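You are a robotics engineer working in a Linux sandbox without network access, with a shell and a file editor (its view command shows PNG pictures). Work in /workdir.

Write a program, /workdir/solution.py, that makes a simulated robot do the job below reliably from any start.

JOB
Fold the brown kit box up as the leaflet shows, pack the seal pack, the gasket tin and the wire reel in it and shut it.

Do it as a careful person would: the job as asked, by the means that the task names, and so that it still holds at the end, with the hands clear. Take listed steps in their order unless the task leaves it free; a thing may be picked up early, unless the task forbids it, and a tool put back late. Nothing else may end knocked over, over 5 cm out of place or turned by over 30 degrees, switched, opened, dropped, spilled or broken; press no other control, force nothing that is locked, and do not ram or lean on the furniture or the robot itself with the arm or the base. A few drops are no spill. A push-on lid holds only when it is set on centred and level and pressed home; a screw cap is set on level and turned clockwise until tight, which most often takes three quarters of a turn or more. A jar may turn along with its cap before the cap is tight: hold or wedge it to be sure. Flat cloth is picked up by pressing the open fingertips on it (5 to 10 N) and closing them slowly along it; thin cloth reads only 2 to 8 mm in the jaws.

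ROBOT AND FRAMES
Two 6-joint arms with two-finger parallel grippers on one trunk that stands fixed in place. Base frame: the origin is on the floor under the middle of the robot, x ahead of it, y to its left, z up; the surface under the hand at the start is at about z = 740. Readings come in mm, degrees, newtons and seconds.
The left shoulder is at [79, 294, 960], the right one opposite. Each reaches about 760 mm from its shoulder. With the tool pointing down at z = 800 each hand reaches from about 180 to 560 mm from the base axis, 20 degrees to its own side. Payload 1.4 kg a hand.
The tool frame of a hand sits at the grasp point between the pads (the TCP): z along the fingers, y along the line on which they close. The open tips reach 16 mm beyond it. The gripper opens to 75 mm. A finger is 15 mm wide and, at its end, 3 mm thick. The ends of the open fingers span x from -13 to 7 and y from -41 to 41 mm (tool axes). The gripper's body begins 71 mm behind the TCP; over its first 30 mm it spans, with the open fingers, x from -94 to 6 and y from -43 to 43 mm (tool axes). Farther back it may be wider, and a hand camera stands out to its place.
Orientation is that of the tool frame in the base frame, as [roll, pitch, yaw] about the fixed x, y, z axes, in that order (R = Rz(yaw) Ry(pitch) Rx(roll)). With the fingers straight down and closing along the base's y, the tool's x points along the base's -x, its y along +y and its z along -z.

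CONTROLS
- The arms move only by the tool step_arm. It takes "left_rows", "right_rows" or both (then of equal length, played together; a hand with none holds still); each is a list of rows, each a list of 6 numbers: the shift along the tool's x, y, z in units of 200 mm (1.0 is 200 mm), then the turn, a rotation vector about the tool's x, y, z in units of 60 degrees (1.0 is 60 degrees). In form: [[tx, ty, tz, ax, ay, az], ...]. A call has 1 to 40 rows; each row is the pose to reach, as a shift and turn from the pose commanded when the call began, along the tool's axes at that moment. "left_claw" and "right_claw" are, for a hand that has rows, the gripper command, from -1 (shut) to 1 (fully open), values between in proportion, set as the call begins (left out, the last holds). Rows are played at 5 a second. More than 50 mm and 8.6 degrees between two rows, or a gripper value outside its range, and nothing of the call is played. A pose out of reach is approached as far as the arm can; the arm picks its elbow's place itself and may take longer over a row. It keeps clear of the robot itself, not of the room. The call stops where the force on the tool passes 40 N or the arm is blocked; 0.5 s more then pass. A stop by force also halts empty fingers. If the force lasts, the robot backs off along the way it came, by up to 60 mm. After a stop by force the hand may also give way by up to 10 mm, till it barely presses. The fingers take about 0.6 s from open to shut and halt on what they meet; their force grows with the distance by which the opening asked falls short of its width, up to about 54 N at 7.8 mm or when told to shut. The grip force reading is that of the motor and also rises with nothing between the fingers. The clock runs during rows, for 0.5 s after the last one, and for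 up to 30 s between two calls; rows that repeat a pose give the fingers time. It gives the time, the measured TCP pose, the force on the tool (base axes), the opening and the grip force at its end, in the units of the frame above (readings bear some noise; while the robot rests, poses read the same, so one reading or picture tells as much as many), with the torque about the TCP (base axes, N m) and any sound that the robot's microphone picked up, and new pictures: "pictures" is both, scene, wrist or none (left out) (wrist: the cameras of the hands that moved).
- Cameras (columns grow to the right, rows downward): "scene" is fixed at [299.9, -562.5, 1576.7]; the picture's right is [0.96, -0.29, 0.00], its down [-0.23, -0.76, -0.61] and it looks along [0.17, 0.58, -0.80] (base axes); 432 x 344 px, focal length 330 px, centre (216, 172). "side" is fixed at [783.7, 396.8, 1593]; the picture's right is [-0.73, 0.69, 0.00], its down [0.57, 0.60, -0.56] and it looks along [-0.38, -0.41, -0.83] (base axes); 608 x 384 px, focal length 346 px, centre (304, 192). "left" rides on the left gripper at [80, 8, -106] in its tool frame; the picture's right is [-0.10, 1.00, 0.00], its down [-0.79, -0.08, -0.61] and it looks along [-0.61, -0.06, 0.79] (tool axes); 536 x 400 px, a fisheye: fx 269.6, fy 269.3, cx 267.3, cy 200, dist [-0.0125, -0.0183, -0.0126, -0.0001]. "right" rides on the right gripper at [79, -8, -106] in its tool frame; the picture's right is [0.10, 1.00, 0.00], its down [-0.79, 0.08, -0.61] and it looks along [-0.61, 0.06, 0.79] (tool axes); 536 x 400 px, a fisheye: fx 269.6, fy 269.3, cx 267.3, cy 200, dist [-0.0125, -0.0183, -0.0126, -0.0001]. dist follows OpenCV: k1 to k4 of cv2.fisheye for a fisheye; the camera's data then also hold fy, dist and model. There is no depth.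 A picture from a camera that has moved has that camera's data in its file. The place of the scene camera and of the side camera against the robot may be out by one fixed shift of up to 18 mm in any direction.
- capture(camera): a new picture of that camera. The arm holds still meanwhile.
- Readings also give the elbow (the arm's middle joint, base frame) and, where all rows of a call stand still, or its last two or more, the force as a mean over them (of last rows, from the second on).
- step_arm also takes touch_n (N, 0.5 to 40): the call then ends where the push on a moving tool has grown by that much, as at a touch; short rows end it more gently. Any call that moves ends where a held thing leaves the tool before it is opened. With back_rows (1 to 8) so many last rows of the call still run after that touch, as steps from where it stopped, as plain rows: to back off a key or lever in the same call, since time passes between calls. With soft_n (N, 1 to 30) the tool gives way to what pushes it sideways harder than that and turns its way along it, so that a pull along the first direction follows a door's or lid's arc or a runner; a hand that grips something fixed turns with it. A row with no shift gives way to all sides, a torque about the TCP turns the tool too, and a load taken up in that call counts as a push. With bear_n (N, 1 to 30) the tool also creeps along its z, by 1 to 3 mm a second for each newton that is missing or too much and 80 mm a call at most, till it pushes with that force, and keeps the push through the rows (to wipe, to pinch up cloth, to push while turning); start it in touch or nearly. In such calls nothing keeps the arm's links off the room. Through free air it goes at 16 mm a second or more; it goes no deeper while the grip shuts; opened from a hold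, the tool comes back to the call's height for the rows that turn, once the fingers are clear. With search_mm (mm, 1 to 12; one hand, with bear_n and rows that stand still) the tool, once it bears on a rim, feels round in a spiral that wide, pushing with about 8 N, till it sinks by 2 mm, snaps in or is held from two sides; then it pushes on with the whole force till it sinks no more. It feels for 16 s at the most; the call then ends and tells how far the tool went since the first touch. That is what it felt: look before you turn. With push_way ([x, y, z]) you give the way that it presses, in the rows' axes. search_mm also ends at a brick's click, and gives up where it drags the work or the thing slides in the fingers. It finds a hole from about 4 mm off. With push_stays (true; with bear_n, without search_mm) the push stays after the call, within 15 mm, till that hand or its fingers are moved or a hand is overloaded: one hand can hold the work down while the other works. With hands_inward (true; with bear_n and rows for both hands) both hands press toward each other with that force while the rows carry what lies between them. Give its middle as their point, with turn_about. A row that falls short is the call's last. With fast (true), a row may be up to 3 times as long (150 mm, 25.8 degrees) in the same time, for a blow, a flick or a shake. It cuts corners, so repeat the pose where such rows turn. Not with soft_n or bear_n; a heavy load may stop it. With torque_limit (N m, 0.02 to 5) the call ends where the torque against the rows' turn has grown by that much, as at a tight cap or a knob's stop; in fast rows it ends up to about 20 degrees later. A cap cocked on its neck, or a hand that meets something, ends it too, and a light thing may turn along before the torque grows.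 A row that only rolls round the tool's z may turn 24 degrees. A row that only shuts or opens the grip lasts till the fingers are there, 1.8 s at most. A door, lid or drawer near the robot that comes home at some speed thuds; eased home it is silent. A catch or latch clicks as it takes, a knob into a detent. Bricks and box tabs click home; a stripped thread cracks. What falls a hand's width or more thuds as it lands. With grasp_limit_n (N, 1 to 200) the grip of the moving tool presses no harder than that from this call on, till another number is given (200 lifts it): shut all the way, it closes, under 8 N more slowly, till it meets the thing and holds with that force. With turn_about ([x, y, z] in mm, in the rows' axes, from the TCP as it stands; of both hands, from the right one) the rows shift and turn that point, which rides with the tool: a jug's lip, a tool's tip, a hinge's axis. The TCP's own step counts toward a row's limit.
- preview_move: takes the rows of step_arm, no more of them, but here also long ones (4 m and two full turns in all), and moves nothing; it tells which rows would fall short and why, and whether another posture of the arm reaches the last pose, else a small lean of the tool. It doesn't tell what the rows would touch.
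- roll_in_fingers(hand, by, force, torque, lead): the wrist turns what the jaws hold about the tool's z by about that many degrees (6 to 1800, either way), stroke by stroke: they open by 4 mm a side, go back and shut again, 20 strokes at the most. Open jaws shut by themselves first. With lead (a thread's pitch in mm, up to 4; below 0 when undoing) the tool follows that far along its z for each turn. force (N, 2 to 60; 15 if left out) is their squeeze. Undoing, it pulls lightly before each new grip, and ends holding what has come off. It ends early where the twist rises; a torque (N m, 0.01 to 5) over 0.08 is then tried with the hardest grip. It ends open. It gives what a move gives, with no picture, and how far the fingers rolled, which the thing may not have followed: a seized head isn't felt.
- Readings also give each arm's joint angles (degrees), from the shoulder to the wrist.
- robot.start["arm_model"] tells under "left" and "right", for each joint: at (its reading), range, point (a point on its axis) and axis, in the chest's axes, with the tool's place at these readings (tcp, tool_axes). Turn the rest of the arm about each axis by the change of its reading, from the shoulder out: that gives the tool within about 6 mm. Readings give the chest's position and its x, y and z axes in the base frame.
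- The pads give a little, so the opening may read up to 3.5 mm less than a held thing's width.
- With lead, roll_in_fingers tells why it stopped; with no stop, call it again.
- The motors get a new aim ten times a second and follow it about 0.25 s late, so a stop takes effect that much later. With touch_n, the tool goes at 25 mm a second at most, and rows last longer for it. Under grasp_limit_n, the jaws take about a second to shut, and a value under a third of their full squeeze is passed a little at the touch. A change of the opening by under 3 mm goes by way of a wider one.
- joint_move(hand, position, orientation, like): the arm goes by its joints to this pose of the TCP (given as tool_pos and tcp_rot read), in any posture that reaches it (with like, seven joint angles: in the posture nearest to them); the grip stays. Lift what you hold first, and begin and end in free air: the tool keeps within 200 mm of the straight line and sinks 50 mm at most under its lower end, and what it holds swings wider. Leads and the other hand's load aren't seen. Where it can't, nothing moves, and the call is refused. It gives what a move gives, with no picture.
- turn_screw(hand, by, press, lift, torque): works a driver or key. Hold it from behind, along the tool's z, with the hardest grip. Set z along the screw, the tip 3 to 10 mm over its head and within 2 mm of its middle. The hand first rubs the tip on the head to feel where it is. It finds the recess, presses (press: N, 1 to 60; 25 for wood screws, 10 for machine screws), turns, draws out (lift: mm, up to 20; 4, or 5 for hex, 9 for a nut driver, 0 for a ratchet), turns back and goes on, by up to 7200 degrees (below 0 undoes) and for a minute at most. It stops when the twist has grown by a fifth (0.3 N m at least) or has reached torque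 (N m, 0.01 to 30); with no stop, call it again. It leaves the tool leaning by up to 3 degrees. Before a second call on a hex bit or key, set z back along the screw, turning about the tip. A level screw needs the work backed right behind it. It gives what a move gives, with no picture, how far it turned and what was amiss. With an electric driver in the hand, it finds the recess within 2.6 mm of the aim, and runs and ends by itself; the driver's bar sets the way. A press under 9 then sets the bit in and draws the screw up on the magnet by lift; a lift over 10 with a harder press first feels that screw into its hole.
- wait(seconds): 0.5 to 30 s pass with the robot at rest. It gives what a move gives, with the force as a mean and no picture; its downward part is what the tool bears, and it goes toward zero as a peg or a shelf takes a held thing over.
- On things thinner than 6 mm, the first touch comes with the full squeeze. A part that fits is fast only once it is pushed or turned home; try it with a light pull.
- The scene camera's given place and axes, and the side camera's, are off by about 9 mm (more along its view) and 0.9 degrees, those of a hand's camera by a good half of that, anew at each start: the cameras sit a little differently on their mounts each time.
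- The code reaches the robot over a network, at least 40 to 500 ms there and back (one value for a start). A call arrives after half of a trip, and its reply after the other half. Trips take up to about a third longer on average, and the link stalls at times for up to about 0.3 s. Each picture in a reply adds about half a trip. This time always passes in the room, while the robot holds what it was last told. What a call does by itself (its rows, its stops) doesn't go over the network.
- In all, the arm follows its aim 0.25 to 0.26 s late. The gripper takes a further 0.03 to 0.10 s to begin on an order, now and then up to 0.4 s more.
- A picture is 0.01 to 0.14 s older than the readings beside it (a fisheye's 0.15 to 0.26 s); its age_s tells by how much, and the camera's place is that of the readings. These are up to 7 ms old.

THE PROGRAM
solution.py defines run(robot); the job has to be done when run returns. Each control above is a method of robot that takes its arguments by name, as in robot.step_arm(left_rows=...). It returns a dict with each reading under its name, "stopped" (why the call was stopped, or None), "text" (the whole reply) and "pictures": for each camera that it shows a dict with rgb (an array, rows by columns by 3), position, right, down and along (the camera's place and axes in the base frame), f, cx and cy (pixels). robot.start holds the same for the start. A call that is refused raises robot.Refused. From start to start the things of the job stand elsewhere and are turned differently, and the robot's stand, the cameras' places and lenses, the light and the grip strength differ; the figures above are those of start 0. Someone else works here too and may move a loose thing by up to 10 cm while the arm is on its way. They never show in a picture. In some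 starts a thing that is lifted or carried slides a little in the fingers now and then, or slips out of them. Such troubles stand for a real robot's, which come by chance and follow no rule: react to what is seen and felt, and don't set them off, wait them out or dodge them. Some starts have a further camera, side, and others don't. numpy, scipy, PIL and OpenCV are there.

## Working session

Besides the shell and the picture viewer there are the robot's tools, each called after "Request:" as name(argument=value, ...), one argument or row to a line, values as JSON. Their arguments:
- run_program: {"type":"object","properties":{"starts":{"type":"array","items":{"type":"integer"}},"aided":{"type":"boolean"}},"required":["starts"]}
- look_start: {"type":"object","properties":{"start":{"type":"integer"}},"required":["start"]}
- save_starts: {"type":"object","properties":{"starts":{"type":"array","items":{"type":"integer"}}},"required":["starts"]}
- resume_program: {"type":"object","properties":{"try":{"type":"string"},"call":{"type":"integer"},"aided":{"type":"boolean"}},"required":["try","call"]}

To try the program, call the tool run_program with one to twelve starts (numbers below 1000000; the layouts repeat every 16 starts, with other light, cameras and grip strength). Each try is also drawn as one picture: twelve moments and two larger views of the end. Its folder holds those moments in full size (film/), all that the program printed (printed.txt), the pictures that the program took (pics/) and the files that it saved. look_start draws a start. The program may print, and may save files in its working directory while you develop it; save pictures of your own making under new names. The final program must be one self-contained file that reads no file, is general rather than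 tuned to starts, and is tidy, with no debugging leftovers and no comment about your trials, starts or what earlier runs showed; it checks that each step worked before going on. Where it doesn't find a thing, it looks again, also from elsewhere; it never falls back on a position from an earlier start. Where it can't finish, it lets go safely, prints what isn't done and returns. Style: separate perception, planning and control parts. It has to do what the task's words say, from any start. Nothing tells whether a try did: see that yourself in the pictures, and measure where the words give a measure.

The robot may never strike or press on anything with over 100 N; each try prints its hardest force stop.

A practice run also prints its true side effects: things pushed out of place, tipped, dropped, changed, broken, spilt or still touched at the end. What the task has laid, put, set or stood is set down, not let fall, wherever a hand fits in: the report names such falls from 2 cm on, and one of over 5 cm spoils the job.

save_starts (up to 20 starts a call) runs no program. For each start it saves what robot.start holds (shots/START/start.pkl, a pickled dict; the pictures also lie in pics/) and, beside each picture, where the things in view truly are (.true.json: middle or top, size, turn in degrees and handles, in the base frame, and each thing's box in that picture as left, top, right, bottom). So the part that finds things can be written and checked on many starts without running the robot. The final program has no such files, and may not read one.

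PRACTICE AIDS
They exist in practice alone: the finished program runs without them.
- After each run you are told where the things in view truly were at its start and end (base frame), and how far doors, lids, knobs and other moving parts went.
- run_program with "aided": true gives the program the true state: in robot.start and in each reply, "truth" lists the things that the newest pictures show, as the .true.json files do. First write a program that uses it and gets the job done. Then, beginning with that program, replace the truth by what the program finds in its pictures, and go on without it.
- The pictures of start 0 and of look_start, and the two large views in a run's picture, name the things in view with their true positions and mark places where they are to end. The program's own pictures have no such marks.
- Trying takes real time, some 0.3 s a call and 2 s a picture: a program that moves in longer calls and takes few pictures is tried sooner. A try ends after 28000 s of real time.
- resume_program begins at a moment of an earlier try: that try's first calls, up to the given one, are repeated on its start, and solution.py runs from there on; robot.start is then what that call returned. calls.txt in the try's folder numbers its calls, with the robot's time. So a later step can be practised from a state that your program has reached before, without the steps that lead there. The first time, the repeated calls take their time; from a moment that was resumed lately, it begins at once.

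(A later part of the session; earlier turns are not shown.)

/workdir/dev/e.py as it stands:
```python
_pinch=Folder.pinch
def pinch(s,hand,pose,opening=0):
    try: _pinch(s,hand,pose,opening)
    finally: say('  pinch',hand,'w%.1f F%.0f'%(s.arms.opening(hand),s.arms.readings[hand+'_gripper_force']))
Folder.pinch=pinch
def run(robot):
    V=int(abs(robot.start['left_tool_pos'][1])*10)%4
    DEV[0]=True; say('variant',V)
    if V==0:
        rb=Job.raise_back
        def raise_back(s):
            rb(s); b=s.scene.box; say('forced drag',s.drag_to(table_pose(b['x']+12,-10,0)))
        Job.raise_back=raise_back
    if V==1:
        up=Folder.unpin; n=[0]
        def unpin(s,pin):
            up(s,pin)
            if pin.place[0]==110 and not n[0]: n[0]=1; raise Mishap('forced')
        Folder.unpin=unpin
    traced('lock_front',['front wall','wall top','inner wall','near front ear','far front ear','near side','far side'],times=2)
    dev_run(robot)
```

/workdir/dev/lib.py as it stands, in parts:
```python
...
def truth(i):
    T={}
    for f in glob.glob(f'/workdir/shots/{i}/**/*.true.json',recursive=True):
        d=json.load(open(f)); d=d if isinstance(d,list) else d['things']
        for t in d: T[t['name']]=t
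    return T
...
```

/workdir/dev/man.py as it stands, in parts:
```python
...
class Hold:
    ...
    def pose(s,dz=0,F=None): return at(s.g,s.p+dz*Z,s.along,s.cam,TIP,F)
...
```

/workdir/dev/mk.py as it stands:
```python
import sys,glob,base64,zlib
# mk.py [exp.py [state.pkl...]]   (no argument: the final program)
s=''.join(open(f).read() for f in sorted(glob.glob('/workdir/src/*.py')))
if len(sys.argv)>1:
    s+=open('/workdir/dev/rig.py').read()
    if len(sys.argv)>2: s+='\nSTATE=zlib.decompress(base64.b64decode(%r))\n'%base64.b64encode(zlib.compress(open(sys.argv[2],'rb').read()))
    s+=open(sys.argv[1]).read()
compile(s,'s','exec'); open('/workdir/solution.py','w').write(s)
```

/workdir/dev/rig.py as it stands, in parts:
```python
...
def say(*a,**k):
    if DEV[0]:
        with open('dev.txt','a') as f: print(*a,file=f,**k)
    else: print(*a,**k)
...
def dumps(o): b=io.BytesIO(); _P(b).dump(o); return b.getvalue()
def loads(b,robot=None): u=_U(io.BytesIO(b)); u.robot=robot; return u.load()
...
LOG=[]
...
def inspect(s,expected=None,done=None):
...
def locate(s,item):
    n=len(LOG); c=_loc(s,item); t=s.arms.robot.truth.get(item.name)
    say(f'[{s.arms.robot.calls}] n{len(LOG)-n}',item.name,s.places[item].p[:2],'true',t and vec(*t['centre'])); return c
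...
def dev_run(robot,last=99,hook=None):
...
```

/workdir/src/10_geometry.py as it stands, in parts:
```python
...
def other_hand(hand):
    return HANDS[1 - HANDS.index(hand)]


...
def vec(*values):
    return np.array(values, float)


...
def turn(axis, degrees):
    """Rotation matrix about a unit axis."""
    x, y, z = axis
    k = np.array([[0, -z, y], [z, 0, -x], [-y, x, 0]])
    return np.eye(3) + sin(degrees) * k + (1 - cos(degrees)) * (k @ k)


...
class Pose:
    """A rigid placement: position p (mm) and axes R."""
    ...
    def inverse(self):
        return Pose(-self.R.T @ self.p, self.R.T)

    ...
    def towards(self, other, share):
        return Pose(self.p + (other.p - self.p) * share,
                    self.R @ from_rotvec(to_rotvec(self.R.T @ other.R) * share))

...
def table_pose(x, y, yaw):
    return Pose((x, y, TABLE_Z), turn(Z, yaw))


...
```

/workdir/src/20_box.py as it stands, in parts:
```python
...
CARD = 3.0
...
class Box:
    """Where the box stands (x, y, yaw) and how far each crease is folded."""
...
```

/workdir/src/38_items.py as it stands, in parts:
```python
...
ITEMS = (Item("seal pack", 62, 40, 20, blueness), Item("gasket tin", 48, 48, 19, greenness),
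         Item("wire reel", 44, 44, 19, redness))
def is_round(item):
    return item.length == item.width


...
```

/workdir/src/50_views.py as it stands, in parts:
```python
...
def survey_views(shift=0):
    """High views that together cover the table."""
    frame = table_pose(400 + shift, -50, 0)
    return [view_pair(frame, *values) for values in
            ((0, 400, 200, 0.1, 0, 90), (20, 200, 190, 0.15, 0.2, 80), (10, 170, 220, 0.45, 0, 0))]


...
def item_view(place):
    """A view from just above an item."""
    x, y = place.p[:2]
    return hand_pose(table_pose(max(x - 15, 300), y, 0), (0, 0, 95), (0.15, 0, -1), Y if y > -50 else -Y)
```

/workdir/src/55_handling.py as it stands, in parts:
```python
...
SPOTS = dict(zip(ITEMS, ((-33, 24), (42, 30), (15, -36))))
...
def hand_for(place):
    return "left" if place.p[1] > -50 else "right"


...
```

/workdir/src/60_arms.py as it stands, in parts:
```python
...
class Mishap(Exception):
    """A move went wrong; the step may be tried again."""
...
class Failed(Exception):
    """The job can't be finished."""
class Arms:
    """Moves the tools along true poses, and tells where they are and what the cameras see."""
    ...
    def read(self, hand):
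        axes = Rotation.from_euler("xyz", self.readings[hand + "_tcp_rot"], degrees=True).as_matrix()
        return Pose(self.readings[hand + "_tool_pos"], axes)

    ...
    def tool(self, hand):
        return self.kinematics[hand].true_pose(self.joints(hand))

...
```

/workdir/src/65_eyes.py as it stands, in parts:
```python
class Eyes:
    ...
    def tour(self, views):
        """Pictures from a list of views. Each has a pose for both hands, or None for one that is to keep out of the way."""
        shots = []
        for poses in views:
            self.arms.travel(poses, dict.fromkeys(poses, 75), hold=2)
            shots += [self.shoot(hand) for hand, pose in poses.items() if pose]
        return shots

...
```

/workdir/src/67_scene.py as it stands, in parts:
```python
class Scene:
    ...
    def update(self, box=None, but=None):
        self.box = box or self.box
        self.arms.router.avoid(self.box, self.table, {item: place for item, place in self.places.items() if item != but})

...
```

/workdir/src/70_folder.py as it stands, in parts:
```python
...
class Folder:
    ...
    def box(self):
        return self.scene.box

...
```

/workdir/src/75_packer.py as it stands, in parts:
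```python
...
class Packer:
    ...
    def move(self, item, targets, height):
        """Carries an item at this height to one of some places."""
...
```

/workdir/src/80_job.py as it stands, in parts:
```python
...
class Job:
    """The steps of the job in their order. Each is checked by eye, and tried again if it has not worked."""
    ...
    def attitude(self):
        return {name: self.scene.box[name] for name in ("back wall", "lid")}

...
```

```bash
cd /workdir; grep -h "side'\|down'" runs/063_start*/dev.txt | cut -c1-330; cat src/40_plan.py; grep -B2 -A6 "left the tool" runs/072_start2[04]/dev.txt | cut -c1-220
```

```text
('seal pack', 'side', array([354., 350., 740.]), [29, 30, 31], {'name': 'seal pack', 'centre': [372.0, 346.0, 760.0], 'size': [62.0, 40.0, 20.0], 'yaw': 0.0, 'tilt': 90, 'foot_top_z': [740.0, 780.0], 'call': 83})
('seal pack', 'down', array([354., 350., 740.]), [32, 33, 34], {'name': 'seal pack', 'centre': [373.0, 349.0, 750.0], 'size': [62.0, 40.0, 20.0], 'yaw': -1.0, 'tilt': 180, 'foot_top_z': [740.0, 760.0], 'call': 95})
('gasket tin', 'side', array([497., 305., 740.]), [38, 39, 40], {'name': 'gasket tin', 'centre': [506.0, 303.0, 764.0], 'size': [48.0, 48.0, 19.0], 'yaw': 169.0, 'tilt': 87, 'foot_top_z': [735.0, 793.0], 'call': 113})
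('gasket tin', 'down', array([497., 305., 740.]), [41, 42, 43], {'name': 'gasket tin', 'centre': [513.0, 306.0, 749.0], 'size': [48.0, 48.0, 19.0], 'yaw': -121.0, 'tilt': 180, 'foot_top_z': [740.0, 759.0], 'call': 125})
('wire reel', 'side', array([ 462., -502.,  740.]), [47, 48, 49], {'name': 'wire reel', 'centre': [465.0, -503.0, 762.0], 'size': [44.0, 44.0, 19.0], 'yaw': 1.0, 'tilt': 90, 'foot_top_z': [733.0, 791.0], 'call': 143})
('wire reel', 'down', array([ 462., -502.,  740.]), [50, 51, 52], {'name': 'wire reel', 'centre': [486.0, -514.0, 749.0], 'size': [44.0, 44.0, 19.0], 'yaw': 44.0, 'tilt': 180, 'foot_top_z': [740.0, 759.0], 'call': 155})
('seal pack', 'side', array([559., 300., 740.]), [33, 34, 35], {'name': 'seal pack', 'centre': [553.0, 298.0, 760.0], 'size': [62.0, 40.0, 20.0], 'yaw': -179.0, 'tilt': 90, 'foot_top_z': [740.0, 780.0], 'call': 109})
('seal pack', 'down', array([559., 300., 740.]), [36, 37, 38], {'name': 'seal pack', 'centre': [552.0, 300.0, 750.0], 'size': [62.0, 40.0, 20.0], 'yaw': 180.0, 'tilt': 180, 'foot_top_z': [740.0, 760.0], 'call': 121})
('gasket tin', 'side', array([329., 313., 740.]), [42, 43, 44], {'name': 'gasket tin', 'centre': [344.0, 377.0, 749.0], 'size': [48.0, 48.0, 19.0], 'yaw': -86.0, 'tilt': 0, 'foot_top_z': [740.0, 759.0], 'call': 139})
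('gasket tin', 'down', array([329., 313., 740.]), [45, 46, 47], {'name': 'gasket tin', 'centre': [344.0, 377.0, 749.0], 'size': [48.0, 48.0, 19.0], 'yaw': -86.0, 'tilt': 0, 'foot_top_z': [740.0, 759.0], 'call': 151})
('wire reel', 'side', array([ 313., -423.,  740.]), [51, 52, 53], {'name': 'wire reel', 'centre': [293.0, -417.0, 762.0], 'size': [44.0, 44.0, 19.0], 'yaw': -178.0, 'tilt': 90, 'foot_top_z': [735.0, 789.0], 'call': 169})
('wire reel', 'down', array([ 313., -423.,  740.]), [54, 55, 56], {'name': 'wire reel', 'centre': [305.0, -434.0, 749.0], 'size': [44.0, 44.0, 19.0], 'yaw': -130.0, 'tilt': 180, 'foot_top_z': [740.0, 759.0], 'call': 181})
('seal pack', 'side', array([277., 349., 740.]), [29, 30, 31], {'name': 'seal pack', 'centre': [268.0, 360.0, 760.0], 'size': [62.0, 40.0, 20.0], 'yaw': 2.0, 'tilt': 90, 'foot_top_z': [740.0, 780.0], 'call': 94})
('seal pack', 'down', array([277., 349., 740.]), [32, 33, 34], {'name': 'seal pack', 'centre': [268.0, 361.0, 757.0], 'size': [62.0, 40.0, 20.0], 'yaw': 0.0, 'tilt': 166, 'foot_top_z': [740.0, 773.0], 'call': 98})
('gasket tin', 'side', array([501., 314., 740.]), [38, 39, 40], {'name': 'gasket tin', 'centre': [492.0, 331.0, 749.0], 'size': [48.0, 48.0, 19.0], 'yaw': 125.0, 'tilt': 0, 'foot_top_z': [740.0, 759.0], 'call': 98})
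('wire reel', 'side', array([ 252., -357.,  740.]), [44, 45, 46], {'name': 'wire reel', 'centre': [278.0, -351.0, 749.0], 'size': [44.0, 44.0, 19.0], 'yaw': 158.0, 'tilt': 0, 'foot_top_z': [740.0, 759.0], 'call': 98})
('wire reel', 'down', array([ 252., -357.,  740.]), [47, 48, 49], {'name': 'wire reel', 'centre': [278.0, -351.0, 749.0], 'size': [44.0, 44.0, 19.0], 'yaw': 158.0, 'tilt': 0, 'foot_top_z': [740.0, 759.0], 'call': 98})


# ---------------------------------------------------------------- planning: free paths

def hand_spheres(opening):
    """Spheres (x, y, z, radius) in the tool frame that cover a hand."""
    spheres = [(x, y, -86, 19) for x in (-79, -44, -9) for y in (-28, 0, 28)]
    spheres += [(-44, 0, z, 31) for z in (-118, -145, -175)]
    spheres += [(x, 0, -122, 9) for x in (0, 20, 40, 60)] + [(83, 0, -117, 20)]
    for sign in (-1, 1):
        spheres += [(x, sign * (opening / 2 + 12), -64, 13) for x in (-84, -64, -44, -24, -4)]
        for height, radius in ((3, 3), (10, 4), (20, 5), (32, 6), (46, 8), (60, 9)):
            for x in np.linspace(6 - radius, min(6 - radius, radius - 0.87 * height), 1 + height // 15):
                spheres.append((x, sign * (opening / 2 + 0.8 * radius), 16 - height, radius))
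    return np.array(spheres, float)


def distance_to_block(points, low, high):
    outside = np.maximum(np.maximum(low - points, points - high), 0)
    return np.sqrt((outside * outside).sum(-1))


class Router:
    """Finds joint paths on which the arms keep clear of each other, their stand, the table and what is on it."""

    STAND = (vec(-100, -415, 830), vec(202, 415, 896))
    MARGIN = 14

    def __init__(self, kinematics):
        self.kinematics = kinematics
        self.blocks = []

    def avoid(self, box, table, places):
        """Keeps the arms off the box, the leaflet and the items at these places."""
        self.blocks = [(box.panels[name].inverse(), panel.outline.min(0) - CARD / 2 * Z, panel.outline.max(0) + CARD / 2 * Z)
                       for name, panel in PANELS.items()]
        for item, place in places.items():
            half = vec(item.length, item.width, 0) / 2
            self.blocks.append((place.inverse(), -half, half + item.height * Z))
        if table is not None:
            leaflet = table_pose(table.foot[0], 0, -math.degrees(math.atan(table.foot[1]))) @ Pose(R=turn(Y, 29))
            self.blocks.append((leaflet.inverse(), vec(0, -450, 0), vec(200, 300, 310)))

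    def rest(self, hand):
        """Joints that hold a hand up on its own side."""
        y = 250 if hand == "left" else -250
        return self.kinematics[hand].solve(Pose((370, y, 930), tool_axes((0.25, 0, -1), -X)))[0]

    def body(self, hand, joints, spheres):
        kinematics = self.kinematics[hand]
        read, points, axes = kinematics.chain(joints)
        true = kinematics.true_pose(joints)
        points = points + true.p - read.p
        wrist = true((-44, 0, -166))
        motor = axes[4] * np.sign(axes[4] @ (points[4] - wrist))
        arm = [wrist + motor * 45, wrist + motor * 68] + [points[3] + (points[2] - points[3]) * k / 7 for k in range(8)]
        return np.vstack([true(spheres[:, :3]), arm]), np.r_[spheres[:, 3], 35, 35, 44, [37] * 7]

    def room(self, body, floor=TABLE_Z + CARD):
        """Clearance of an arm from the floor under it, the stand and the things to avoid."""
        centres, radii = body
        gaps = [centres[:, 2] - floor, distance_to_block(centres, *self.STAND)]
        gaps += [distance_to_block(frame(centres), low, high) for frame, low, high in self.blocks]
        return (np.min(gaps, 0) - radii).min()

    @staticmethod
    def apart(a, b):
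        return (np.linalg.norm(a[0][:, None] - b[0], axis=-1) - a[1][:, None] - b[1]).min()

    def raised(self, hand, joints, height):
        """Joints with the tool this much higher, leaning outwards where the wrist needs it."""
        kinematics = self.kinematics[hand]
        tool, _, axes = kinematics.chain(joints)
        for lean in (0, 10, 20, 30):
            higher, miss = kinematics.solve(Pose(tool.p + height * Z, turn(axes[3], -lean) @ tool.R), joints)
            if miss < 1:
                break
        return higher

    def route(self, hand, start, goal, height, by_rest=False):
        """Joint angles in steps of at most 5 degrees."""
        stops = [start, goal]
        if height:
            tops = [self.kinematics[hand].chain(q)[0].p[2] for q in stops]
            stops[1:1] = [self.raised(hand, q, max(0, min(tops) + height - top)) for q, top in zip(stops, tops)]
        if by_rest:
            stops.insert(len(stops) // 2, self.rest(hand))
        path = [start]
        for a, b in zip(stops, stops[1:]):
            steps = max(math.ceil((np.abs(b - a) * (1.3, 1.3, 1.3, 1, 1, 0.7)).max() / 5), 1)
            path += [a + (b - a) * k / steps for k in range(1, steps + 1)]
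        return path

    def plan(self, now, goals, spheres):
        """Equally long joint paths for both arms; an arm without a goal stays."""
        routes = {}
        for hand in HANDS:
            options = [(0, False), (50, False), (110, False), (180, False), (80, True), (180, True)]
            paths = (self.route(hand, now[hand], goals[hand], *o) for o in options) if hand in goals else [[now[hand]]]
            scored = []
            for path in paths:
                bodies = [self.body(hand, joints, spheres[hand]) for joints in path]
                rooms = [self.room(body) for body in bodies]
                scored.append((min(rooms) - min(self.MARGIN, rooms[0], rooms[-1]), path, bodies))
            best = max(score for score, _, _ in scored)
            routes[hand] = [(path, bodies) for score, path, bodies in scored if score >= min(best, -1)]
        choices = []
        for left, left_bodies in routes["left"]:
            for right, right_bodies in routes["right"]:
                steps, gap = self.interleave(left_bodies, right_bodies)
                plan = {"left": [left[i] for i, _ in steps], "right": [right[j] for _, j in steps]}
                choices.append((min(gap, -1), -len(steps), plan))
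                if gap >= -1:
                    break
            if choices[-1][0] >= -1:
                break
        return max(choices, key=lambda choice: choice[:2])[2]

    def interleave(self, left, right):
        """Steps through two paths, one arm waiting for the other where needed, and the clearance that is missing."""
        gaps = np.array([[self.apart(a, b) for b in right] for a in left])
        gaps -= min(2 * self.MARGIN, gaps[0, 0], gaps[-1, -1])
        cost = np.full((len(left) + 1, len(right) + 1), np.inf)
        cost[0, 0] = 0
        for i in range(len(left)):
            for j in range(len(right)):
                cost[i + 1, j + 1] = 1 + min(gaps[i, j], 0) ** 2 + min(cost[i, j], cost[i, j + 1], cost[i + 1, j])
        steps = [(len(left) - 1, len(right) - 1)]
        while steps[0] != (0, 0):
            i, j = steps[0]
            steps.insert(0, min([(i - 1, j - 1), (i - 1, j), (i, j - 1)], key=lambda s: cost[s[0] + 1, s[1] + 1]))
        return steps, min(gaps[step] for step in steps)
runs/072_start20/dev.txt-[380] n1 seal pack [383.  40.] true [389.  57. 753.]
runs/072_start20/dev.txt-[393] n1 gasket tin [456.  37.] true [461.  60. 752.]
runs/072_start20/dev.txt:  # 399 ['stopped in row 8 (right hand): the held thing left the tool; the commanded pose is now the measured one']
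runs/072_start20/dev.txt:  MISHAP ('stopped in row 8 (right hand): the held thing left the tool; the commanded pose is now the measured one',) ['play:1546', 'travel:1497', 'travel:2333', 'move:2032']
runs/072_start20/dev.txt-  anchor right [2.5 0.8] [1.9 0.4] False
runs/072_start20/dev.txt-  anchor left [0.9 0.3] [0.7 0.3] False
runs/072_start20/dev.txt-[409] n2 wire reel [ 260. -447.] true [ 294. -436.  749.]
runs/072_start20/dev.txt-[422] n1 wire reel [425. -22.] true [433.  -2. 752.]
runs/072_start20/dev.txt-[425] t911 n2 q0.75 at 415,14,-5.4 err -9.5,-17.7,-3.4 WT=80/76 BW=6/6 LID=22/nan
runs/072_start20/dev.txt-== 12 shut the lid call 425 real 1436
--
runs/072_start24/dev.txt-[402] n1 seal pack [381.  41.] true [390.  54. 753.]
runs/072_start24/dev.txt-[415] n1 gasket tin [453.  39.] true [461.  54. 752.]
runs/072_start24/dev.txt:  # 420 ['stopped in row 5 (right hand): the held thing left the tool; the commanded pose is now the measured one']
runs/072_start24/dev.txt:  MISHAP ('stopped in row 5 (right hand): the held thing left the tool; the commanded pose is now the measured one',) ['play:1546', 'follow:1474', 'move:2030', 'handle:2121']
runs/072_start24/dev.txt-  # 421 ['stopped in row 14 (right hand): the force on the tool changed by as much as was asked; the commanded pose now ']
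runs/072_start24/dev.txt-  MISHAP ("stopped in row 14 (right hand): the force on the tool changed by as much as was asked; the commanded pose now lies on the row's line, as far along as the tool got",) ['play:1546', 'fol
runs/072_start24/dev.txt-  anchor right [2.4 0.8] [2.4 0.8] False
runs/072_start24/dev.txt-  anchor left [0.9 0.2] [1.  0.3] False
runs/072_start24/dev.txt-[428] n1 wire reel [ 418. -498.] true [ 439. -485.  749.]
runs/072_start24/dev.txt-[441] n1 wire reel [424. -23.] true [435. -10. 752.]
```

```bash
cd /workdir; cat > dev/e_drop.py <<'EOF'
DROP=[None]
_play=Arms.play
def play(s,commands,openings,step,hold,options):
    h=next(iter(commands))
    if DROP[0] is None or step!=48 or not len(s.loads[h]): return _play(s,commands,openings,step,hold,options)
    rng,B=DROP[0]; DROP[0]=None; P=[s.commanded[h]]+commands[h]; d=s.tool(h).p-s.read(h).p; c=[]
    for k in range(len(P)-1):
        for t in np.arange(0,1,.05):
            p=P[k].towards(P[k+1],t); u,v,z=B.inverse()(p.p+d)
            if abs(max(abs(u)-86,v-80))<20: c.append((k,p,vec(u,v,z)))
    if not c: return _play(s,commands,openings,step,hold,options)
    k,p,uvz=c[rng.integers(len(c))]; say('DROP at',uvz)
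    _play(s,{h:P[1:k+1]+[p]},{},step,0,{}); _play(s,{h:[p]},{h:75},step,2,{})
    raise Mishap('dropped')
def experiment(job):
    A=job.arms; S=job.scene; r=A.robot; out=[]; rng=np.random.default_rng(int(abs(S.box['x'])*1000)); good=True
    for item in ITEMS:
        home=S.places[item]
        for n in range(3):
            yaws=range(0,360,20 if is_round(item) else 180); DROP[0]=rng,S.box.pose
            with suppress(Mishap): job.packer.move(item,[S.box.pose@Pose((*SPOTS[item],CARD),turn(Z,y)) for y in yaws],72)
            DROP[0]=None; k=len(LOG); S.inspect(job.attitude()); r.capture(camera='scene')
            T=S.box.pose@Box(r.box()).pose.inverse(); t=r.truth[item.name]; p=T(vec(*t['centre'])); hand=hand_for(Pose(p))
            S.eyes.tour([{hand:item_view(Pose(p)),other_hand(hand):None}]); t=r.truth[item.name]; p=T(vec(*t['centre']))
            up=t.get('tilt',0)<8 or item.name=='wire reel' and t['tilt']>172
            if not up: S.eyes.tour(survey_views()[1:])
            say('LANDED',item.name,S.box.pose.inverse()(p),'tilt',t.get('tilt',0),'fresh',t['call']==r.calls or not up)
            out.append((item.name,p,t,LOG[k:],S.box,dict(S.places))); open('out.pkl','wb').write(dumps((out,S.table)))
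            S.places[item]=table_pose(p[0],p[1],0); S.update()
            if not up: good=False; break
            S.locate(item)
            if n<2:
                with suppress(Mishap): job.packer.move(item,[Pose(home.p,turn(Z,y)@home.R) for y in range(0,360,30)],72)
                S.locate(item)
    if not good: raise Failed('tumbled')
def run(robot):
    steps=Job.steps
    Job.steps=lambda s: steps(s)[:11]+[('exp',lambda: experiment(s))]+steps(s)[11:]
    dev_run(robot)
EOF
cp dev/e_drop.py dev/e.py; python3 dev/mk.py dev/e.py; cat dev/dry2.py | head -60; cat /tmp/t2.py
```

```text
exec(open('/workdir/dev/dry.py').read())
def dry_from(run,state='state_3',kin=None):
    j=rd(run,state)[0]; i=int(run.split('start')[1])%16
    job=dry_job(i,0,0); A=job.arms; S=job.scene
    for h in HANDS:
        src=(rd(kin[h],state)[0] if kin else j).arms.kinematics[h]; K=A.kinematics[h]; K.errors,K.mount,K.tool_in_camera=src.errors,src.mount,src.tool_in_camera
    S.table=j.scene.table; S.places=j.scene.places; S.update(j.scene.box); A.clicks=0
    job.folder.press_tabs_=job.folder.press_tabs
    def pt(): job.folder.press_tabs_(); A.clicks=2
    job.folder.press_tabs=pt
    return job
def dry_all(job,ks=(3,4,5,6,7,8,9,10,12)):
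    A=job.arms; S=job.scene; o=A.opening
    for k in ks:
        A.opening=(lambda h: min(o(h),9) if A.w[h]<=40 else o(h)) if k==7 else o
        if k==4: job.drag_to=lambda g: S.update(S.box.changed(dict(x=g.p[0],y=g.p[1],yaw=0)))
        try: job.steps()[k][1]()
        except Failed as e: print('failed',k,e)
    report()
exec(open('/workdir/dev/dry2.py').read())
_pin=Folder.pin
def pin(s,p,*a,**k):
    _pin(s,p,*a,**k); A=s.arms; c,r=A.router.body(p.hand,A.q[p.hand],hand_spheres(0)); keep=c[:,2]-r>740+14
    d=[(round((distance_to_block(f(c[keep]),lo,hi)-r[keep]).min()),n) for (f,lo,hi),n in zip(A.router.blocks,PANELS)]
    if min(d)[0]<8: print('pin',p.hand,p.place,min(d),[x.function for x in _i.stack(0)][1:5])
Folder.pin=pin
for run in ('068_start4','068_start24','068_start27'):
    print(run); job=dry_from(run); dry_all(job)
    job=dry_from(run,'state_7'); job.scene.update(job.scene.box.changed({'wall top':54,'inner wall':12})); print(' retry'); dry_all(job,(7,))
    job=dry_from(run,'state_8'); print(' drag'); job.folder.drag(table_pose(430,15,0)); report()
```

Request:
run_program(
  starts=[63,64,65,66,67,68,69,70,71,72,73,74],
  aided=true,
)

```text
start 63: the program ran to its end; ended at 1288 s after 526 calls; force stops 0; side effects: kit reel was dropped, not set down; wire reel was let fall 17 cm into its place; picture: runs/074_start63/film.png
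truly, at the start (base frame, mm): brown kit box middle [343.0, 107.0, 741.0], turned 165.0 degrees; seal pack middle [313.0, 372.0, 750.0], turned 19.0 degrees; brown kit box inside top [343.0, 106.0, 743.0], turned 165.0 degrees; gasket tin middle [515.0, 379.0, 749.0], turned -76.0 degrees; wire reel middle [254.0, -435.0, 749.0], turned -21.0 degrees; brown kit box right front ear middle [263.0, 240.0, 741.0], turned to -0.0 degrees (shut 90.0, open 0.0); brown kit box lid middle [290.0, -93.0, 741.0], turned to 0.0 degrees (shut 90.0, open 0.0); brown kit box back wall middle [316.0, 4.0, 741.0], turned to -0.0 degrees (shut 90.0, open 0.0); brown kit box wall top middle [378.0, 237.0, 741.0], turned to -0.0 degrees (shut 90.0, open 0.0); brown kit box right lid wing middle [192.0, -70.0, 741.0], turned to 0.0 degrees (shut 90.0, open 0.0); brown kit box front wall middle [370.0, 210.0, 741.0], turned to -0.0 degrees (shut 90.0, open 0.0); brown kit box inner wall middle [385.0, 263.0, 741.0], turned to -0.0 degrees (shut 90.0, open 0.0); brown kit box right back ear middle [209.0, 33.0, 741.0], turned to 0.0 degrees (shut 90.0, open 0.0); brown kit box right side middle [236.0, 136.0, 741.0], turned to 0.0 degrees (shut 90.0, open 0.0); brown kit box lid flap middle [265.0, -186.0, 741.0], turned to 0.0 degrees (shut 90.0, open 0.0); brown kit box left lid wing middle [387.0, -122.0, 741.0], turned to 0.0 degrees (shut 90.0, open 0.0)
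truly, at the end (base frame, mm): brown kit box middle [415.0, 20.0, 741.0], turned 178.0 degrees; seal pack middle [379.0, 49.0, 753.0], turned -1.0 degrees; brown kit box inside top [415.0, 19.0, 743.0], turned 178.0 degrees; gasket tin middle [455.0, 50.0, 752.0], turned 68.0 degrees; wire reel middle [438.0, -221.0, 752.0], turned 14.0 degrees; brown kit box lid flap middle [405.0, -276.0, 757.0], turned to 49.4 degrees (shut 90.0, open 0.0); brown kit box left lid wing middle [490.0, -193.0, 760.0], turned to 90.9 degrees (shut 90.0, open 0.0); brown kit box lid middle [408.0, -187.0, 741.0], turned to -0.0 degrees (shut 90.0, open 0.0); brown kit box right lid wing middle [327.0, -187.0, 760.0], turned to 92.0 degrees (shut 90.0, open 0.0); brown kit box left back ear middle [472.0, -61.0, 767.0], turned to 88.6 degrees (shut 90.0, open 0.0); brown kit box back wall middle [412.0, -86.0, 741.0], turned to 0.0 degrees (shut 90.0, open 0.0); brown kit box right back ear middle [353.0, -57.0, 767.0], turned to 87.9 degrees (shut 90.0, open 0.0); box leaflet middle [641.0, -71.0, 873.0], turned -86.0 degrees; brown kit box left side middle [502.0, 17.0, 766.0], turned to 88.7 degrees (shut 90.0, open 0.0); brown kit box right side middle [328.0, 23.0, 766.0], turned to 88.7 degrees (shut 90.0, open 0.0); brown kit box wall top middle [418.0, 99.0, 791.0], turned to 80.5 degrees (shut 90.0, open 0.0)
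truly, parts that move: brown kit box right front ear turns from 90 (shut) to 0 (open) degrees: -0 at the start, -5.7 to 147.8 on the way, 89.6 at the end; brown kit box lid turns from 90 (shut) to 0 (open) degrees: 0 at the start, 0 to 82.2 on the way, -0 at the end; brown kit box back wall turns from 90 (shut) to 0 (open) degrees: -0 at the start, -0.1 to 61.7 on the way, 0 at the end; brown kit box wall top turns from 90 (shut) to 0 (open) degrees: -0 at the start, -0 to 96 on the way, 80.5 at the end; brown kit box right lid wing turns from 90 (shut) to 0 (open) degrees: 0 at the start, 0 to 155 on the way, 92 at the end; brown kit box front wall turns from 90 (shut) to 0 (open) degrees: -0 at the start, -0.1 to 92.8 on the way, 89.5 at the end; brown kit box inner wall turns from 90 (shut) to 0 (open) degrees: -0 at the start, -0 to 107.9 on the way, 98.6 at the end; brown kit box right back ear turns from 90 (shut) to 0 (open) degrees: 0 at the start, -5.7 to 154.7 on the way, 87.9 at the end
reached 11

start 64: the program ran to its end; ended at 1593 s after 727 calls; force stops 0; side effects: none; picture: runs/074_start64/film.png
truly, at the start (base frame, mm): brown kit box middle [478.0, 70.0, 741.0], turned 166.0 degrees; seal pack middle [410.0, 310.0, 750.0], turned 142.0 degrees; brown kit box inside top [478.0, 69.0, 743.0], turned 166.0 degrees; gasket tin middle [625.0, 303.0, 749.0], turned -106.0 degrees; wire reel middle [470.0, -361.0, 749.0], turned 126.0 degrees; brown kit box right back ear middle [346.0, -6.0, 741.0], turned to 0.0 degrees (shut 90.0, open 0.0); brown kit box right lid wing middle [331.0, -110.0, 741.0], turned to 0.0 degrees (shut 90.0, open 0.0); brown kit box right front ear middle [396.0, 201.0, 741.0], turned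 to -0.0 degrees (shut 90.0, open 0.0); brown kit box right side middle [370.0, 97.0, 741.0], turned to 0.0 degrees (shut 90.0, open 0.0); brown kit box lid middle [429.0, -131.0, 741.0], turned to -0.0 degrees (shut 90.0, open 0.0); brown kit box back wall middle [453.0, -33.0, 741.0], turned to -0.0 degrees (shut 90.0, open 0.0); brown kit box front wall middle [503.0, 174.0, 741.0], turned to -0.0 degrees (shut 90.0, open 0.0); brown kit box wall top middle [510.0, 201.0, 741.0], turned to -0.0 degrees (shut 90.0, open 0.0); brown kit box inner wall middle [516.0, 227.0, 741.0], turned to -0.0 degrees (shut 90.0, open 0.0); brown kit box lid flap middle [407.0, -225.0, 741.0], turned to 0.0 degrees (shut 90.0, open 0.0); brown kit box left lid wing middle [527.0, -158.0, 741.0], turned to 0.0 degrees (shut 90.0, open 0.0)
truly, at the end (base frame, mm): brown kit box middle [472.0, 25.0, 741.0], turned 172.0 degrees; brown kit box inside top [471.0, 23.0, 743.0], turned 172.0 degrees; gasket tin middle [515.0, 50.0, 752.0], turned -147.0 degrees; wire reel middle [479.0, -15.0, 752.0], turned -34.0 degrees; brown kit box wall top middle [483.0, 103.0, 791.0], turned to 79.9 degrees (shut 90.0, open 0.0); brown kit box front wall middle [483.0, 106.0, 766.0], turned to 89.5 degrees (shut 90.0, open 0.0); brown kit box inner wall middle [482.0, 99.0, 768.0], turned to 99.1 degrees (shut 90.0, open 0.0); brown kit box lid flap middle [481.0, 94.0, 764.0], turned to 85.2 degrees (shut 90.0, open 0.0); brown kit box left front ear middle [539.0, 95.0, 765.0], turned to 89.6 degrees (shut 90.0, open 0.0); brown kit box right front ear middle [426.0, 111.0, 766.0], turned to 89.6 degrees (shut 90.0, open 0.0); brown kit box lid middle [471.0, 18.0, 787.0], turned to 94.5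 degrees (shut 90.0, open 0.0); brown kit box left lid wing middle [551.0, 9.0, 768.0], turned to 92.6 degrees (shut 90.0, open 0.0); brown kit box left side middle [557.0, 13.0, 766.0], turned to 91.5 degrees (shut 90.0, open 0.0); brown kit box back wall middle [460.0, -57.0, 766.0], turned to 87.8 degrees (shut 90.0, open 0.0); brown kit box right back ear middle [402.0, -44.0, 766.0], turned to 91.1 degrees (shut 90.0, open 0.0); brown kit box right lid wing middle [390.0, 32.0, 768.0], turned to 91.6 degrees (shut 90.0, open 0.0)
truly, parts that move: brown kit box right back ear turns from 90 (shut) to 0 (open) degrees: 0 at the start, -5.2 to 155.3 on the way, 91.1 at the end; brown kit box right lid wing turns from 90 (shut) to 0 (open) degrees: 0 at the start, 0 to 155.5 on the way, 91.6 at the end; brown kit box right front ear turns from 90 (shut) to 0 (open) degrees: -0 at the start, -5.2 to 148.3 on the way, 89.6 at the end; brown kit box right side turns from 90 (shut) to 0 (open) degrees: 0 at the start, 0 to 137.1 on the way, 88.7 at the end; brown kit box lid turns from 90 (shut) to 0 (open) degrees: -0 at the start, -0 to 94.5 on the way, 94.5 at the end; brown kit box back wall turns from 90 (shut) to 0 (open) degrees: -0 at the start, -1.6 to 90.6 on the way, 87.8 at the end; brown kit box front wall turns from 90 (shut) to 0 (open) degrees: -0 at the start, -0.1 to 93 on the way, 89.5 at the end; brown kit box wall top turns from 90 (shut) to 0 (open) degrees: -0 at the start, -0 to 95.8 on the way, 79.9 at the end
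reached 14

start 65: the program ran to its end; ended at 1239 s after 560 calls; force stops 0; side effects: kit reel was dropped, not set down; picture: runs/074_start65/film.png
truly, at the start (base frame, mm): brown kit box middle [488.0, -76.0, 741.0], turned 176.0 degrees; seal pack middle [503.0, 232.0, 750.0], turned 154.0 degrees; brown kit box inside top [488.0, -78.0, 743.0], turned 176.0 degrees; gasket tin middle [624.0, 199.0, 749.0], turned 80.0 degrees; wire reel middle [545.0, -496.0, 749.0], turned -138.0 degrees; brown kit box right front ear middle [385.0, 39.0, 741.0], turned to -0.0 degrees (shut 90.0, open 0.0); brown kit box right side middle [377.0, -68.0, 741.0], turned to 0.0 degrees (shut 90.0, open 0.0); brown kit box wall top middle [497.0, 58.0, 741.0], turned to -0.0 degrees (shut 90.0, open 0.0); brown kit box inner wall middle [499.0, 85.0, 741.0], turned to 0.0 degrees (shut 90.0, open 0.0); brown kit box front wall middle [495.0, 30.0, 741.0], turned to -0.0 degrees (shut 90.0, open 0.0); brown kit box right back ear middle [369.0, -174.0, 741.0], turned to 0.0 degrees (shut 90.0, open 0.0); brown kit box right lid wing middle [372.0, -279.0, 741.0], turned to 0.0 degrees (shut 90.0, open 0.0); brown kit box back wall middle [480.0, -182.0, 741.0], turned to -0.0 degrees (shut 90.0, open 0.0); brown kit box lid middle [473.0, -283.0, 741.0], turned to 0.0 degrees (shut 90.0, open 0.0); brown kit box left front ear middle [606.0, 23.0, 741.0], turned to -0.0 degrees (shut 90.0, open 0.0); brown kit box left side middle [599.0, -84.0, 741.0], turned to 0.0 degrees (shut 90.0, open 0.0)
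truly, at the end (base frame, mm): brown kit box middle [457.0, 15.0, 741.0], turned 179.0 degrees; seal pack middle [422.0, 42.0, 753.0], turned 179.0 degrees; brown kit box inside top [457.0, 13.0, 743.0], turned 179.0 degrees; gasket tin middle [495.0, 46.0, 752.0], turned 74.0 degrees; wire reel middle [651.0, -386.0, 749.0], turned 87.0 degrees; brown kit box lid flap middle [451.0, -252.0, 841.0], turned to 52.5 degrees (shut 90.0, open 0.0); brown kit box left lid wing middle [534.0, -178.0, 802.0], turned to 93.3 degrees (shut 90.0, open 0.0); brown kit box right lid wing middle [371.0, -174.0, 802.0], turned to 91.1 degrees (shut 90.0, open 0.0); brown kit box lid middle [453.0, -182.0, 784.0], turned to 22.2 degrees (shut 90.0, open 0.0); brown kit box left back ear middle [515.0, -65.0, 767.0], turned to 88.4 degrees (shut 90.0, open 0.0); brown kit box back wall middle [455.0, -91.0, 744.0], turned to 6.8 degrees (shut 90.0, open 0.0); brown kit box right back ear middle [396.0, -63.0, 767.0], turned to 87.5 degrees (shut 90.0, open 0.0); box leaflet middle [802.0, -200.0, 873.0], turned -89.0 degrees; brown kit box left side middle [544.0, 13.0, 766.0], turned to 88.7 degrees (shut 90.0, open 0.0); brown kit box right side middle [370.0, 17.0, 766.0], turned to 88.7 degrees (shut 90.0, open 0.0); brown kit box wall top middle [459.0, 94.0, 791.0], turned to 78.8 degrees (shut 90.0, open 0.0)
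truly, parts that move: brown kit box right front ear turns from 90 (shut) to 0 (open) degrees: -0 at the start, -5 to 147.4 on the way, 89.6 at the end; brown kit box right side turns from 90 (shut) to 0 (open) degrees: 0 at the start, 0 to 137 on the way, 88.7 at the end; brown kit box wall top turns from 90 (shut) to 0 (open) degrees: -0 at the start, -0 to 80.3 on the way, 78.8 at the end; brown kit box inner wall turns from 90 (shut) to 0 (open) degrees: 0 at the start, 0 to 112.1 on the way, 100.2 at the end; brown kit box front wall turns from 90 (shut) to 0 (open) degrees: -0 at the start, -0.4 to 92.9 on the way, 89.5 at the end; brown kit box right back ear turns from 90 (shut) to 0 (open) degrees: 0 at the start, -5 to 155.1 on the way, 87.5 at the end; brown kit box right lid wing turns from 90 (shut) to 0 (open) degrees: 0 at the start, 0 to 153.7 on the way, 91.1 at the end; brown kit box back wall turns from 90 (shut) to 0 (open) degrees: -0 at the start, -1.2 to 60.6 on the way, 6.8 at the end
reached 11

start 66: the program ran to its end; ended at 1477 s after 672 calls; force stops 0; side effects: none; picture: runs/074_start66/film.png
truly, at the start (base frame, mm): brown kit box middle [366.0, 74.0, 741.0], turned 158.0 degrees; seal pack middle [246.0, 334.0, 750.0], turned 58.0 degrees; brown kit box inside top [365.0, 72.0, 743.0], turned 158.0 degrees; gasket tin middle [487.0, 304.0, 749.0], turned 85.0 degrees; wire reel middle [268.0, -343.0, 749.0], turned 75.0 degrees; brown kit box back wall middle [326.0, -25.0, 741.0], turned to -0.0 degrees (shut 90.0, open 0.0); brown kit box right back ear middle [223.0, 18.0, 741.0], turned to 0.0 degrees (shut 90.0, open 0.0); brown kit box lid middle [287.0, -118.0, 741.0], turned to -0.0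 degrees (shut 90.0, open 0.0); brown kit box right lid wing middle [193.0, -83.0, 741.0], turned to 0.0 degrees (shut 90.0, open 0.0); brown kit box right front ear middle [304.0, 215.0, 741.0], turned to -0.0 degrees (shut 90.0, open 0.0); brown kit box right side middle [263.0, 116.0, 741.0], turned to 0.0 degrees (shut 90.0, open 0.0); brown kit box left back ear middle [429.0, -66.0, 741.0], turned to 0.0 degrees (shut 90.0, open 0.0); brown kit box left lid wing middle [380.0, -159.0, 741.0], turned to 0.0 degrees (shut 90.0, open 0.0); brown kit box lid flap middle [251.0, -207.0, 741.0], turned to 0.0 degrees (shut 90.0, open 0.0); brown kit box wall top middle [417.0, 198.0, 741.0], turned to -0.0 degrees (shut 90.0, open 0.0); brown kit box front wall middle [406.0, 172.0, 741.0], turned to -0.0 degrees (shut 90.0, open 0.0)
truly, at the end (base frame, mm): brown kit box middle [423.0, 43.0, 741.0], turned -179.0 degrees; seal pack middle [388.0, 65.0, 753.0], turned 1.0 degrees; brown kit box inside top [423.0, 41.0, 743.0], turned -179.0 degrees; gasket tin middle [461.0, 73.0, 752.0], turned 80.0 degrees; wire reel middle [436.0, 0.0, 752.0], turned -9.0 degrees; brown kit box wall top middle [422.0, 121.0, 791.0], turned to 79.6 degrees (shut 90.0, open 0.0); brown kit box front wall middle [422.0, 125.0, 766.0], turned to 89.5 degrees (shut 90.0, open 0.0); brown kit box inner wall middle [422.0, 118.0, 768.0], turned to 99.5 degrees (shut 90.0, open 0.0); brown kit box lid flap middle [422.0, 113.0, 764.0], turned to 85.1 degrees (shut 90.0, open 0.0); brown kit box right front ear middle [365.0, 121.0, 766.0], turned to 89.6 degrees (shut 90.0, open 0.0); brown kit box lid middle [423.0, 36.0, 787.0], turned to 94.7 degrees (shut 90.0, open 0.0); brown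 kit box left lid wing middle [504.0, 39.0, 768.0], turned to 91.8 degrees (shut 90.0, open 0.0); brown kit box left side middle [509.0, 44.0, 766.0], turned to 89.7 degrees (shut 90.0, open 0.0); brown kit box back wall middle [424.0, -40.0, 766.0], turned to 87.7 degrees (shut 90.0, open 0.0); brown kit box right back ear middle [364.0, -36.0, 766.0], turned to 90.6 degrees (shut 90.0, open 0.0); brown kit box right lid wing middle [341.0, 37.0, 768.0], turned to 91.5 degrees (shut 90.0, open 0.0)
truly, parts that move: brown kit box back wall turns from 90 (shut) to 0 (open) degrees: -0 at the start, -1.4 to 90.6 on the way, 87.7 at the end; brown kit box right back ear turns from 90 (shut) to 0 (open) degrees: 0 at the start, -3.3 to 154.2 on the way, 90.6 at the end; brown kit box lid turns from 90 (shut) to 0 (open) degrees: -0 at the start, -0.1 to 94.7 on the way, 94.7 at the end; brown kit box right lid wing turns from 90 (shut) to 0 (open) degrees: 0 at the start, 0 to 155.1 on the way, 91.5 at the end; brown kit box right front ear turns from 90 (shut) to 0 (open) degrees: -0 at the start, -3.3 to 146.9 on the way, 89.6 at the end; brown kit box right side turns from 90 (shut) to 0 (open) degrees: 0 at the start, 0 to 136.1 on the way, 88.7 at the end; brown kit box left back ear turns from 90 (shut) to 0 (open) degrees: 0 at the start, -2.6 to 155 on the way, 90.7 at the end; brown kit box left lid wing turns from 90 (shut) to 0 (open) degrees: 0 at the start, 0 to 154.9 on the way, 91.8 at the end
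reached 14

start 67: the program ran to its end; ended at 1630 s after 765 calls; force stops 0; side effects: none; picture: runs/074_start67/film.png
truly, at the start (base frame, mm): brown kit box middle [386.0, -195.0, 741.0], turned 149.0 degrees; seal pack middle [330.0, 199.0, 750.0], turned 167.0 degrees; brown kit box inside top [386.0, -196.0, 743.0], turned 149.0 degrees; gasket tin middle [448.0, 172.0, 749.0], turned -145.0 degrees; wire reel middle [262.0, -565.0, 749.0], turned -54.0 degrees; brown kit box back wall middle [332.0, -286.0, 741.0], turned to -0.0 degrees (shut 90.0, open 0.0); brown kit box right front ear middle [347.0, -45.0, 741.0], turned to -0.0 degrees (shut 90.0, open 0.0); brown kit box left back ear middle [427.0, -342.0, 741.0], turned to 0.0 degrees (shut 90.0, open 0.0); brown kit box right back ear middle [237.0, -228.0, 741.0], turned to 0.0 degrees (shut 90.0, open 0.0); brown kit box lid middle [279.0, -372.0, 741.0], turned to -0.0 degrees (shut 90.0, open 0.0); brown kit box right side middle [291.0, -137.0, 741.0], turned to 0.0 degrees (shut 90.0, open 0.0); brown kit box left side middle [482.0, -252.0, 741.0], turned to 0.0 degrees (shut 90.0, open 0.0); brown kit box left lid wing middle [364.0, -427.0, 741.0], turned to 0.0 degrees (shut 90.0, open 0.0); brown kit box right lid wing middle [191.0, -323.0, 741.0], turned to 0.0 degrees (shut 90.0, open 0.0); brown kit box front wall middle [441.0, -103.0, 741.0], turned to -0.0 degrees (shut 90.0, open 0.0); brown kit box wall top middle [456.0, -80.0, 741.0], turned to -0.0 degrees (shut 90.0, open 0.0)
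truly, at the end (base frame, mm): brown kit box middle [437.0, 56.0, 741.0], turned 174.0 degrees; seal pack middle [407.0, 81.0, 753.0], turned 170.0 degrees; brown kit box inside top [436.0, 55.0, 743.0], turned 174.0 degrees; gasket tin middle [475.0, 83.0, 752.0], turned 41.0 degrees; wire reel middle [447.0, 17.0, 752.0], turned -79.0 degrees; brown kit box right front ear middle [387.0, 140.0, 766.0], turned to 89.6 degrees (shut 90.0, open 0.0); brown kit box wall top middle [444.0, 134.0, 791.0], turned to 78.9 degrees (shut 90.0, open 0.0); brown kit box back wall middle [428.0, -25.0, 766.0], turned to 90.5 degrees (shut 90.0, open 0.0); brown kit box front wall middle [445.0, 138.0, 766.0], turned to 89.5 degrees (shut 90.0, open 0.0); brown kit box lid flap middle [444.0, 127.0, 771.0], turned to 91.0 degrees (shut 90.0, open 0.0); brown kit box inner wall middle [444.0, 131.0, 768.0], turned to 100.1 degrees (shut 90.0, open 0.0); brown kit box right back ear middle [370.0, -15.0, 766.0], turned to 90.5 degrees (shut 90.0, open 0.0); brown kit box left back ear middle [488.0, -26.0, 766.0], turned to 92.7 degrees (shut 90.0, open 0.0); brown kit box right lid wing middle [355.0, 63.0, 772.0], turned to 91.3 degrees (shut 90.0, open 0.0); brown kit box right side middle [350.0, 65.0, 766.0], turned to 89.2 degrees (shut 90.0, open 0.0); brown kit box lid middle [436.0, 52.0, 791.0], turned to 89.2 degrees (shut 90.0, open 0.0)
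truly, parts that move: brown kit box back wall turns from 90 (shut) to 0 (open) degrees: -0 at the start, -1.5 to 90.5 on the way, 90.5 at the end; brown kit box right front ear turns from 90 (shut) to 0 (open) degrees: -0 at the start, -2.2 to 148.2 on the way, 89.6 at the end; brown kit box left back ear turns from 90 (shut) to 0 (open) degrees: 0 at the start, -2.6 to 155.9 on the way, 92.7 at the end; brown kit box right back ear turns from 90 (shut) to 0 (open) degrees: 0 at the start, -2.2 to 153.3 on the way, 90.5 at the end; brown kit box lid turns from 90 (shut) to 0 (open) degrees: -0 at the start, -0 to 90.9 on the way, 89.2 at the end; brown kit box right side turns from 90 (shut) to 0 (open) degrees: 0 at the start, 0 to 135.5 on the way, 89.2 at the end; brown kit box left side turns from 90 (shut) to 0 (open) degrees: 0 at the start, 0 to 135.7 on the way, 89.1 at the end; brown kit box left lid wing turns from 90 (shut) to 0 (open) degrees: 0 at the start, -18.7 to 156 on the way, -18.7 at the end
reached 14

start 68: the program ran to its end; ended at 1513 s after 680 calls; force stops 0; side effects: none; picture: runs/074_start68/film.png
truly, at the start (base frame, mm): brown kit box middle [385.0, 93.0, 741.0], turned -169.0 degrees; seal pack middle [265.0, 358.0, 750.0], turned 80.0 degrees; brown kit box inside top [385.0, 91.0, 743.0], turned -169.0 degrees; gasket tin middle [521.0, 286.0, 749.0], turned 124.0 degrees; wire reel middle [289.0, -296.0, 749.0], turned 158.0 degrees; brown kit box right back ear middle [295.0, -31.0, 741.0], turned to 0.0 degrees (shut 90.0, open 0.0); brown kit box inner wall middle [355.0, 252.0, 741.0], turned to 0.0 degrees (shut 90.0, open 0.0); brown kit box wall top middle [360.0, 225.0, 741.0],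 turned to -0.0 degrees (shut 90.0, open 0.0); brown kit box front wall middle [365.0, 198.0, 741.0], turned to -0.0 degrees (shut 90.0, open 0.0); brown kit box right side middle [276.0, 73.0, 741.0], turned to 0.0 degrees (shut 90.0, open 0.0); brown kit box right front ear middle [256.0, 178.0, 741.0], turned to -0.0 degrees (shut 90.0, open 0.0); brown kit box right lid wing middle [325.0, -132.0, 741.0], turned to 0.0 degrees (shut 90.0, open 0.0); brown kit box back wall middle [405.0, -11.0, 741.0], turned to -0.0 degrees (shut 90.0, open 0.0); brown kit box lid middle [423.0, -111.0, 741.0], turned to 0.0 degrees (shut 90.0, open 0.0); brown kit box left front ear middle [474.0, 219.0, 741.0], turned to -0.0 degrees (shut 90.0, open 0.0); brown kit box left back ear middle [514.0, 10.0, 741.0], turned to 0.0 degrees (shut 90.0, open 0.0)
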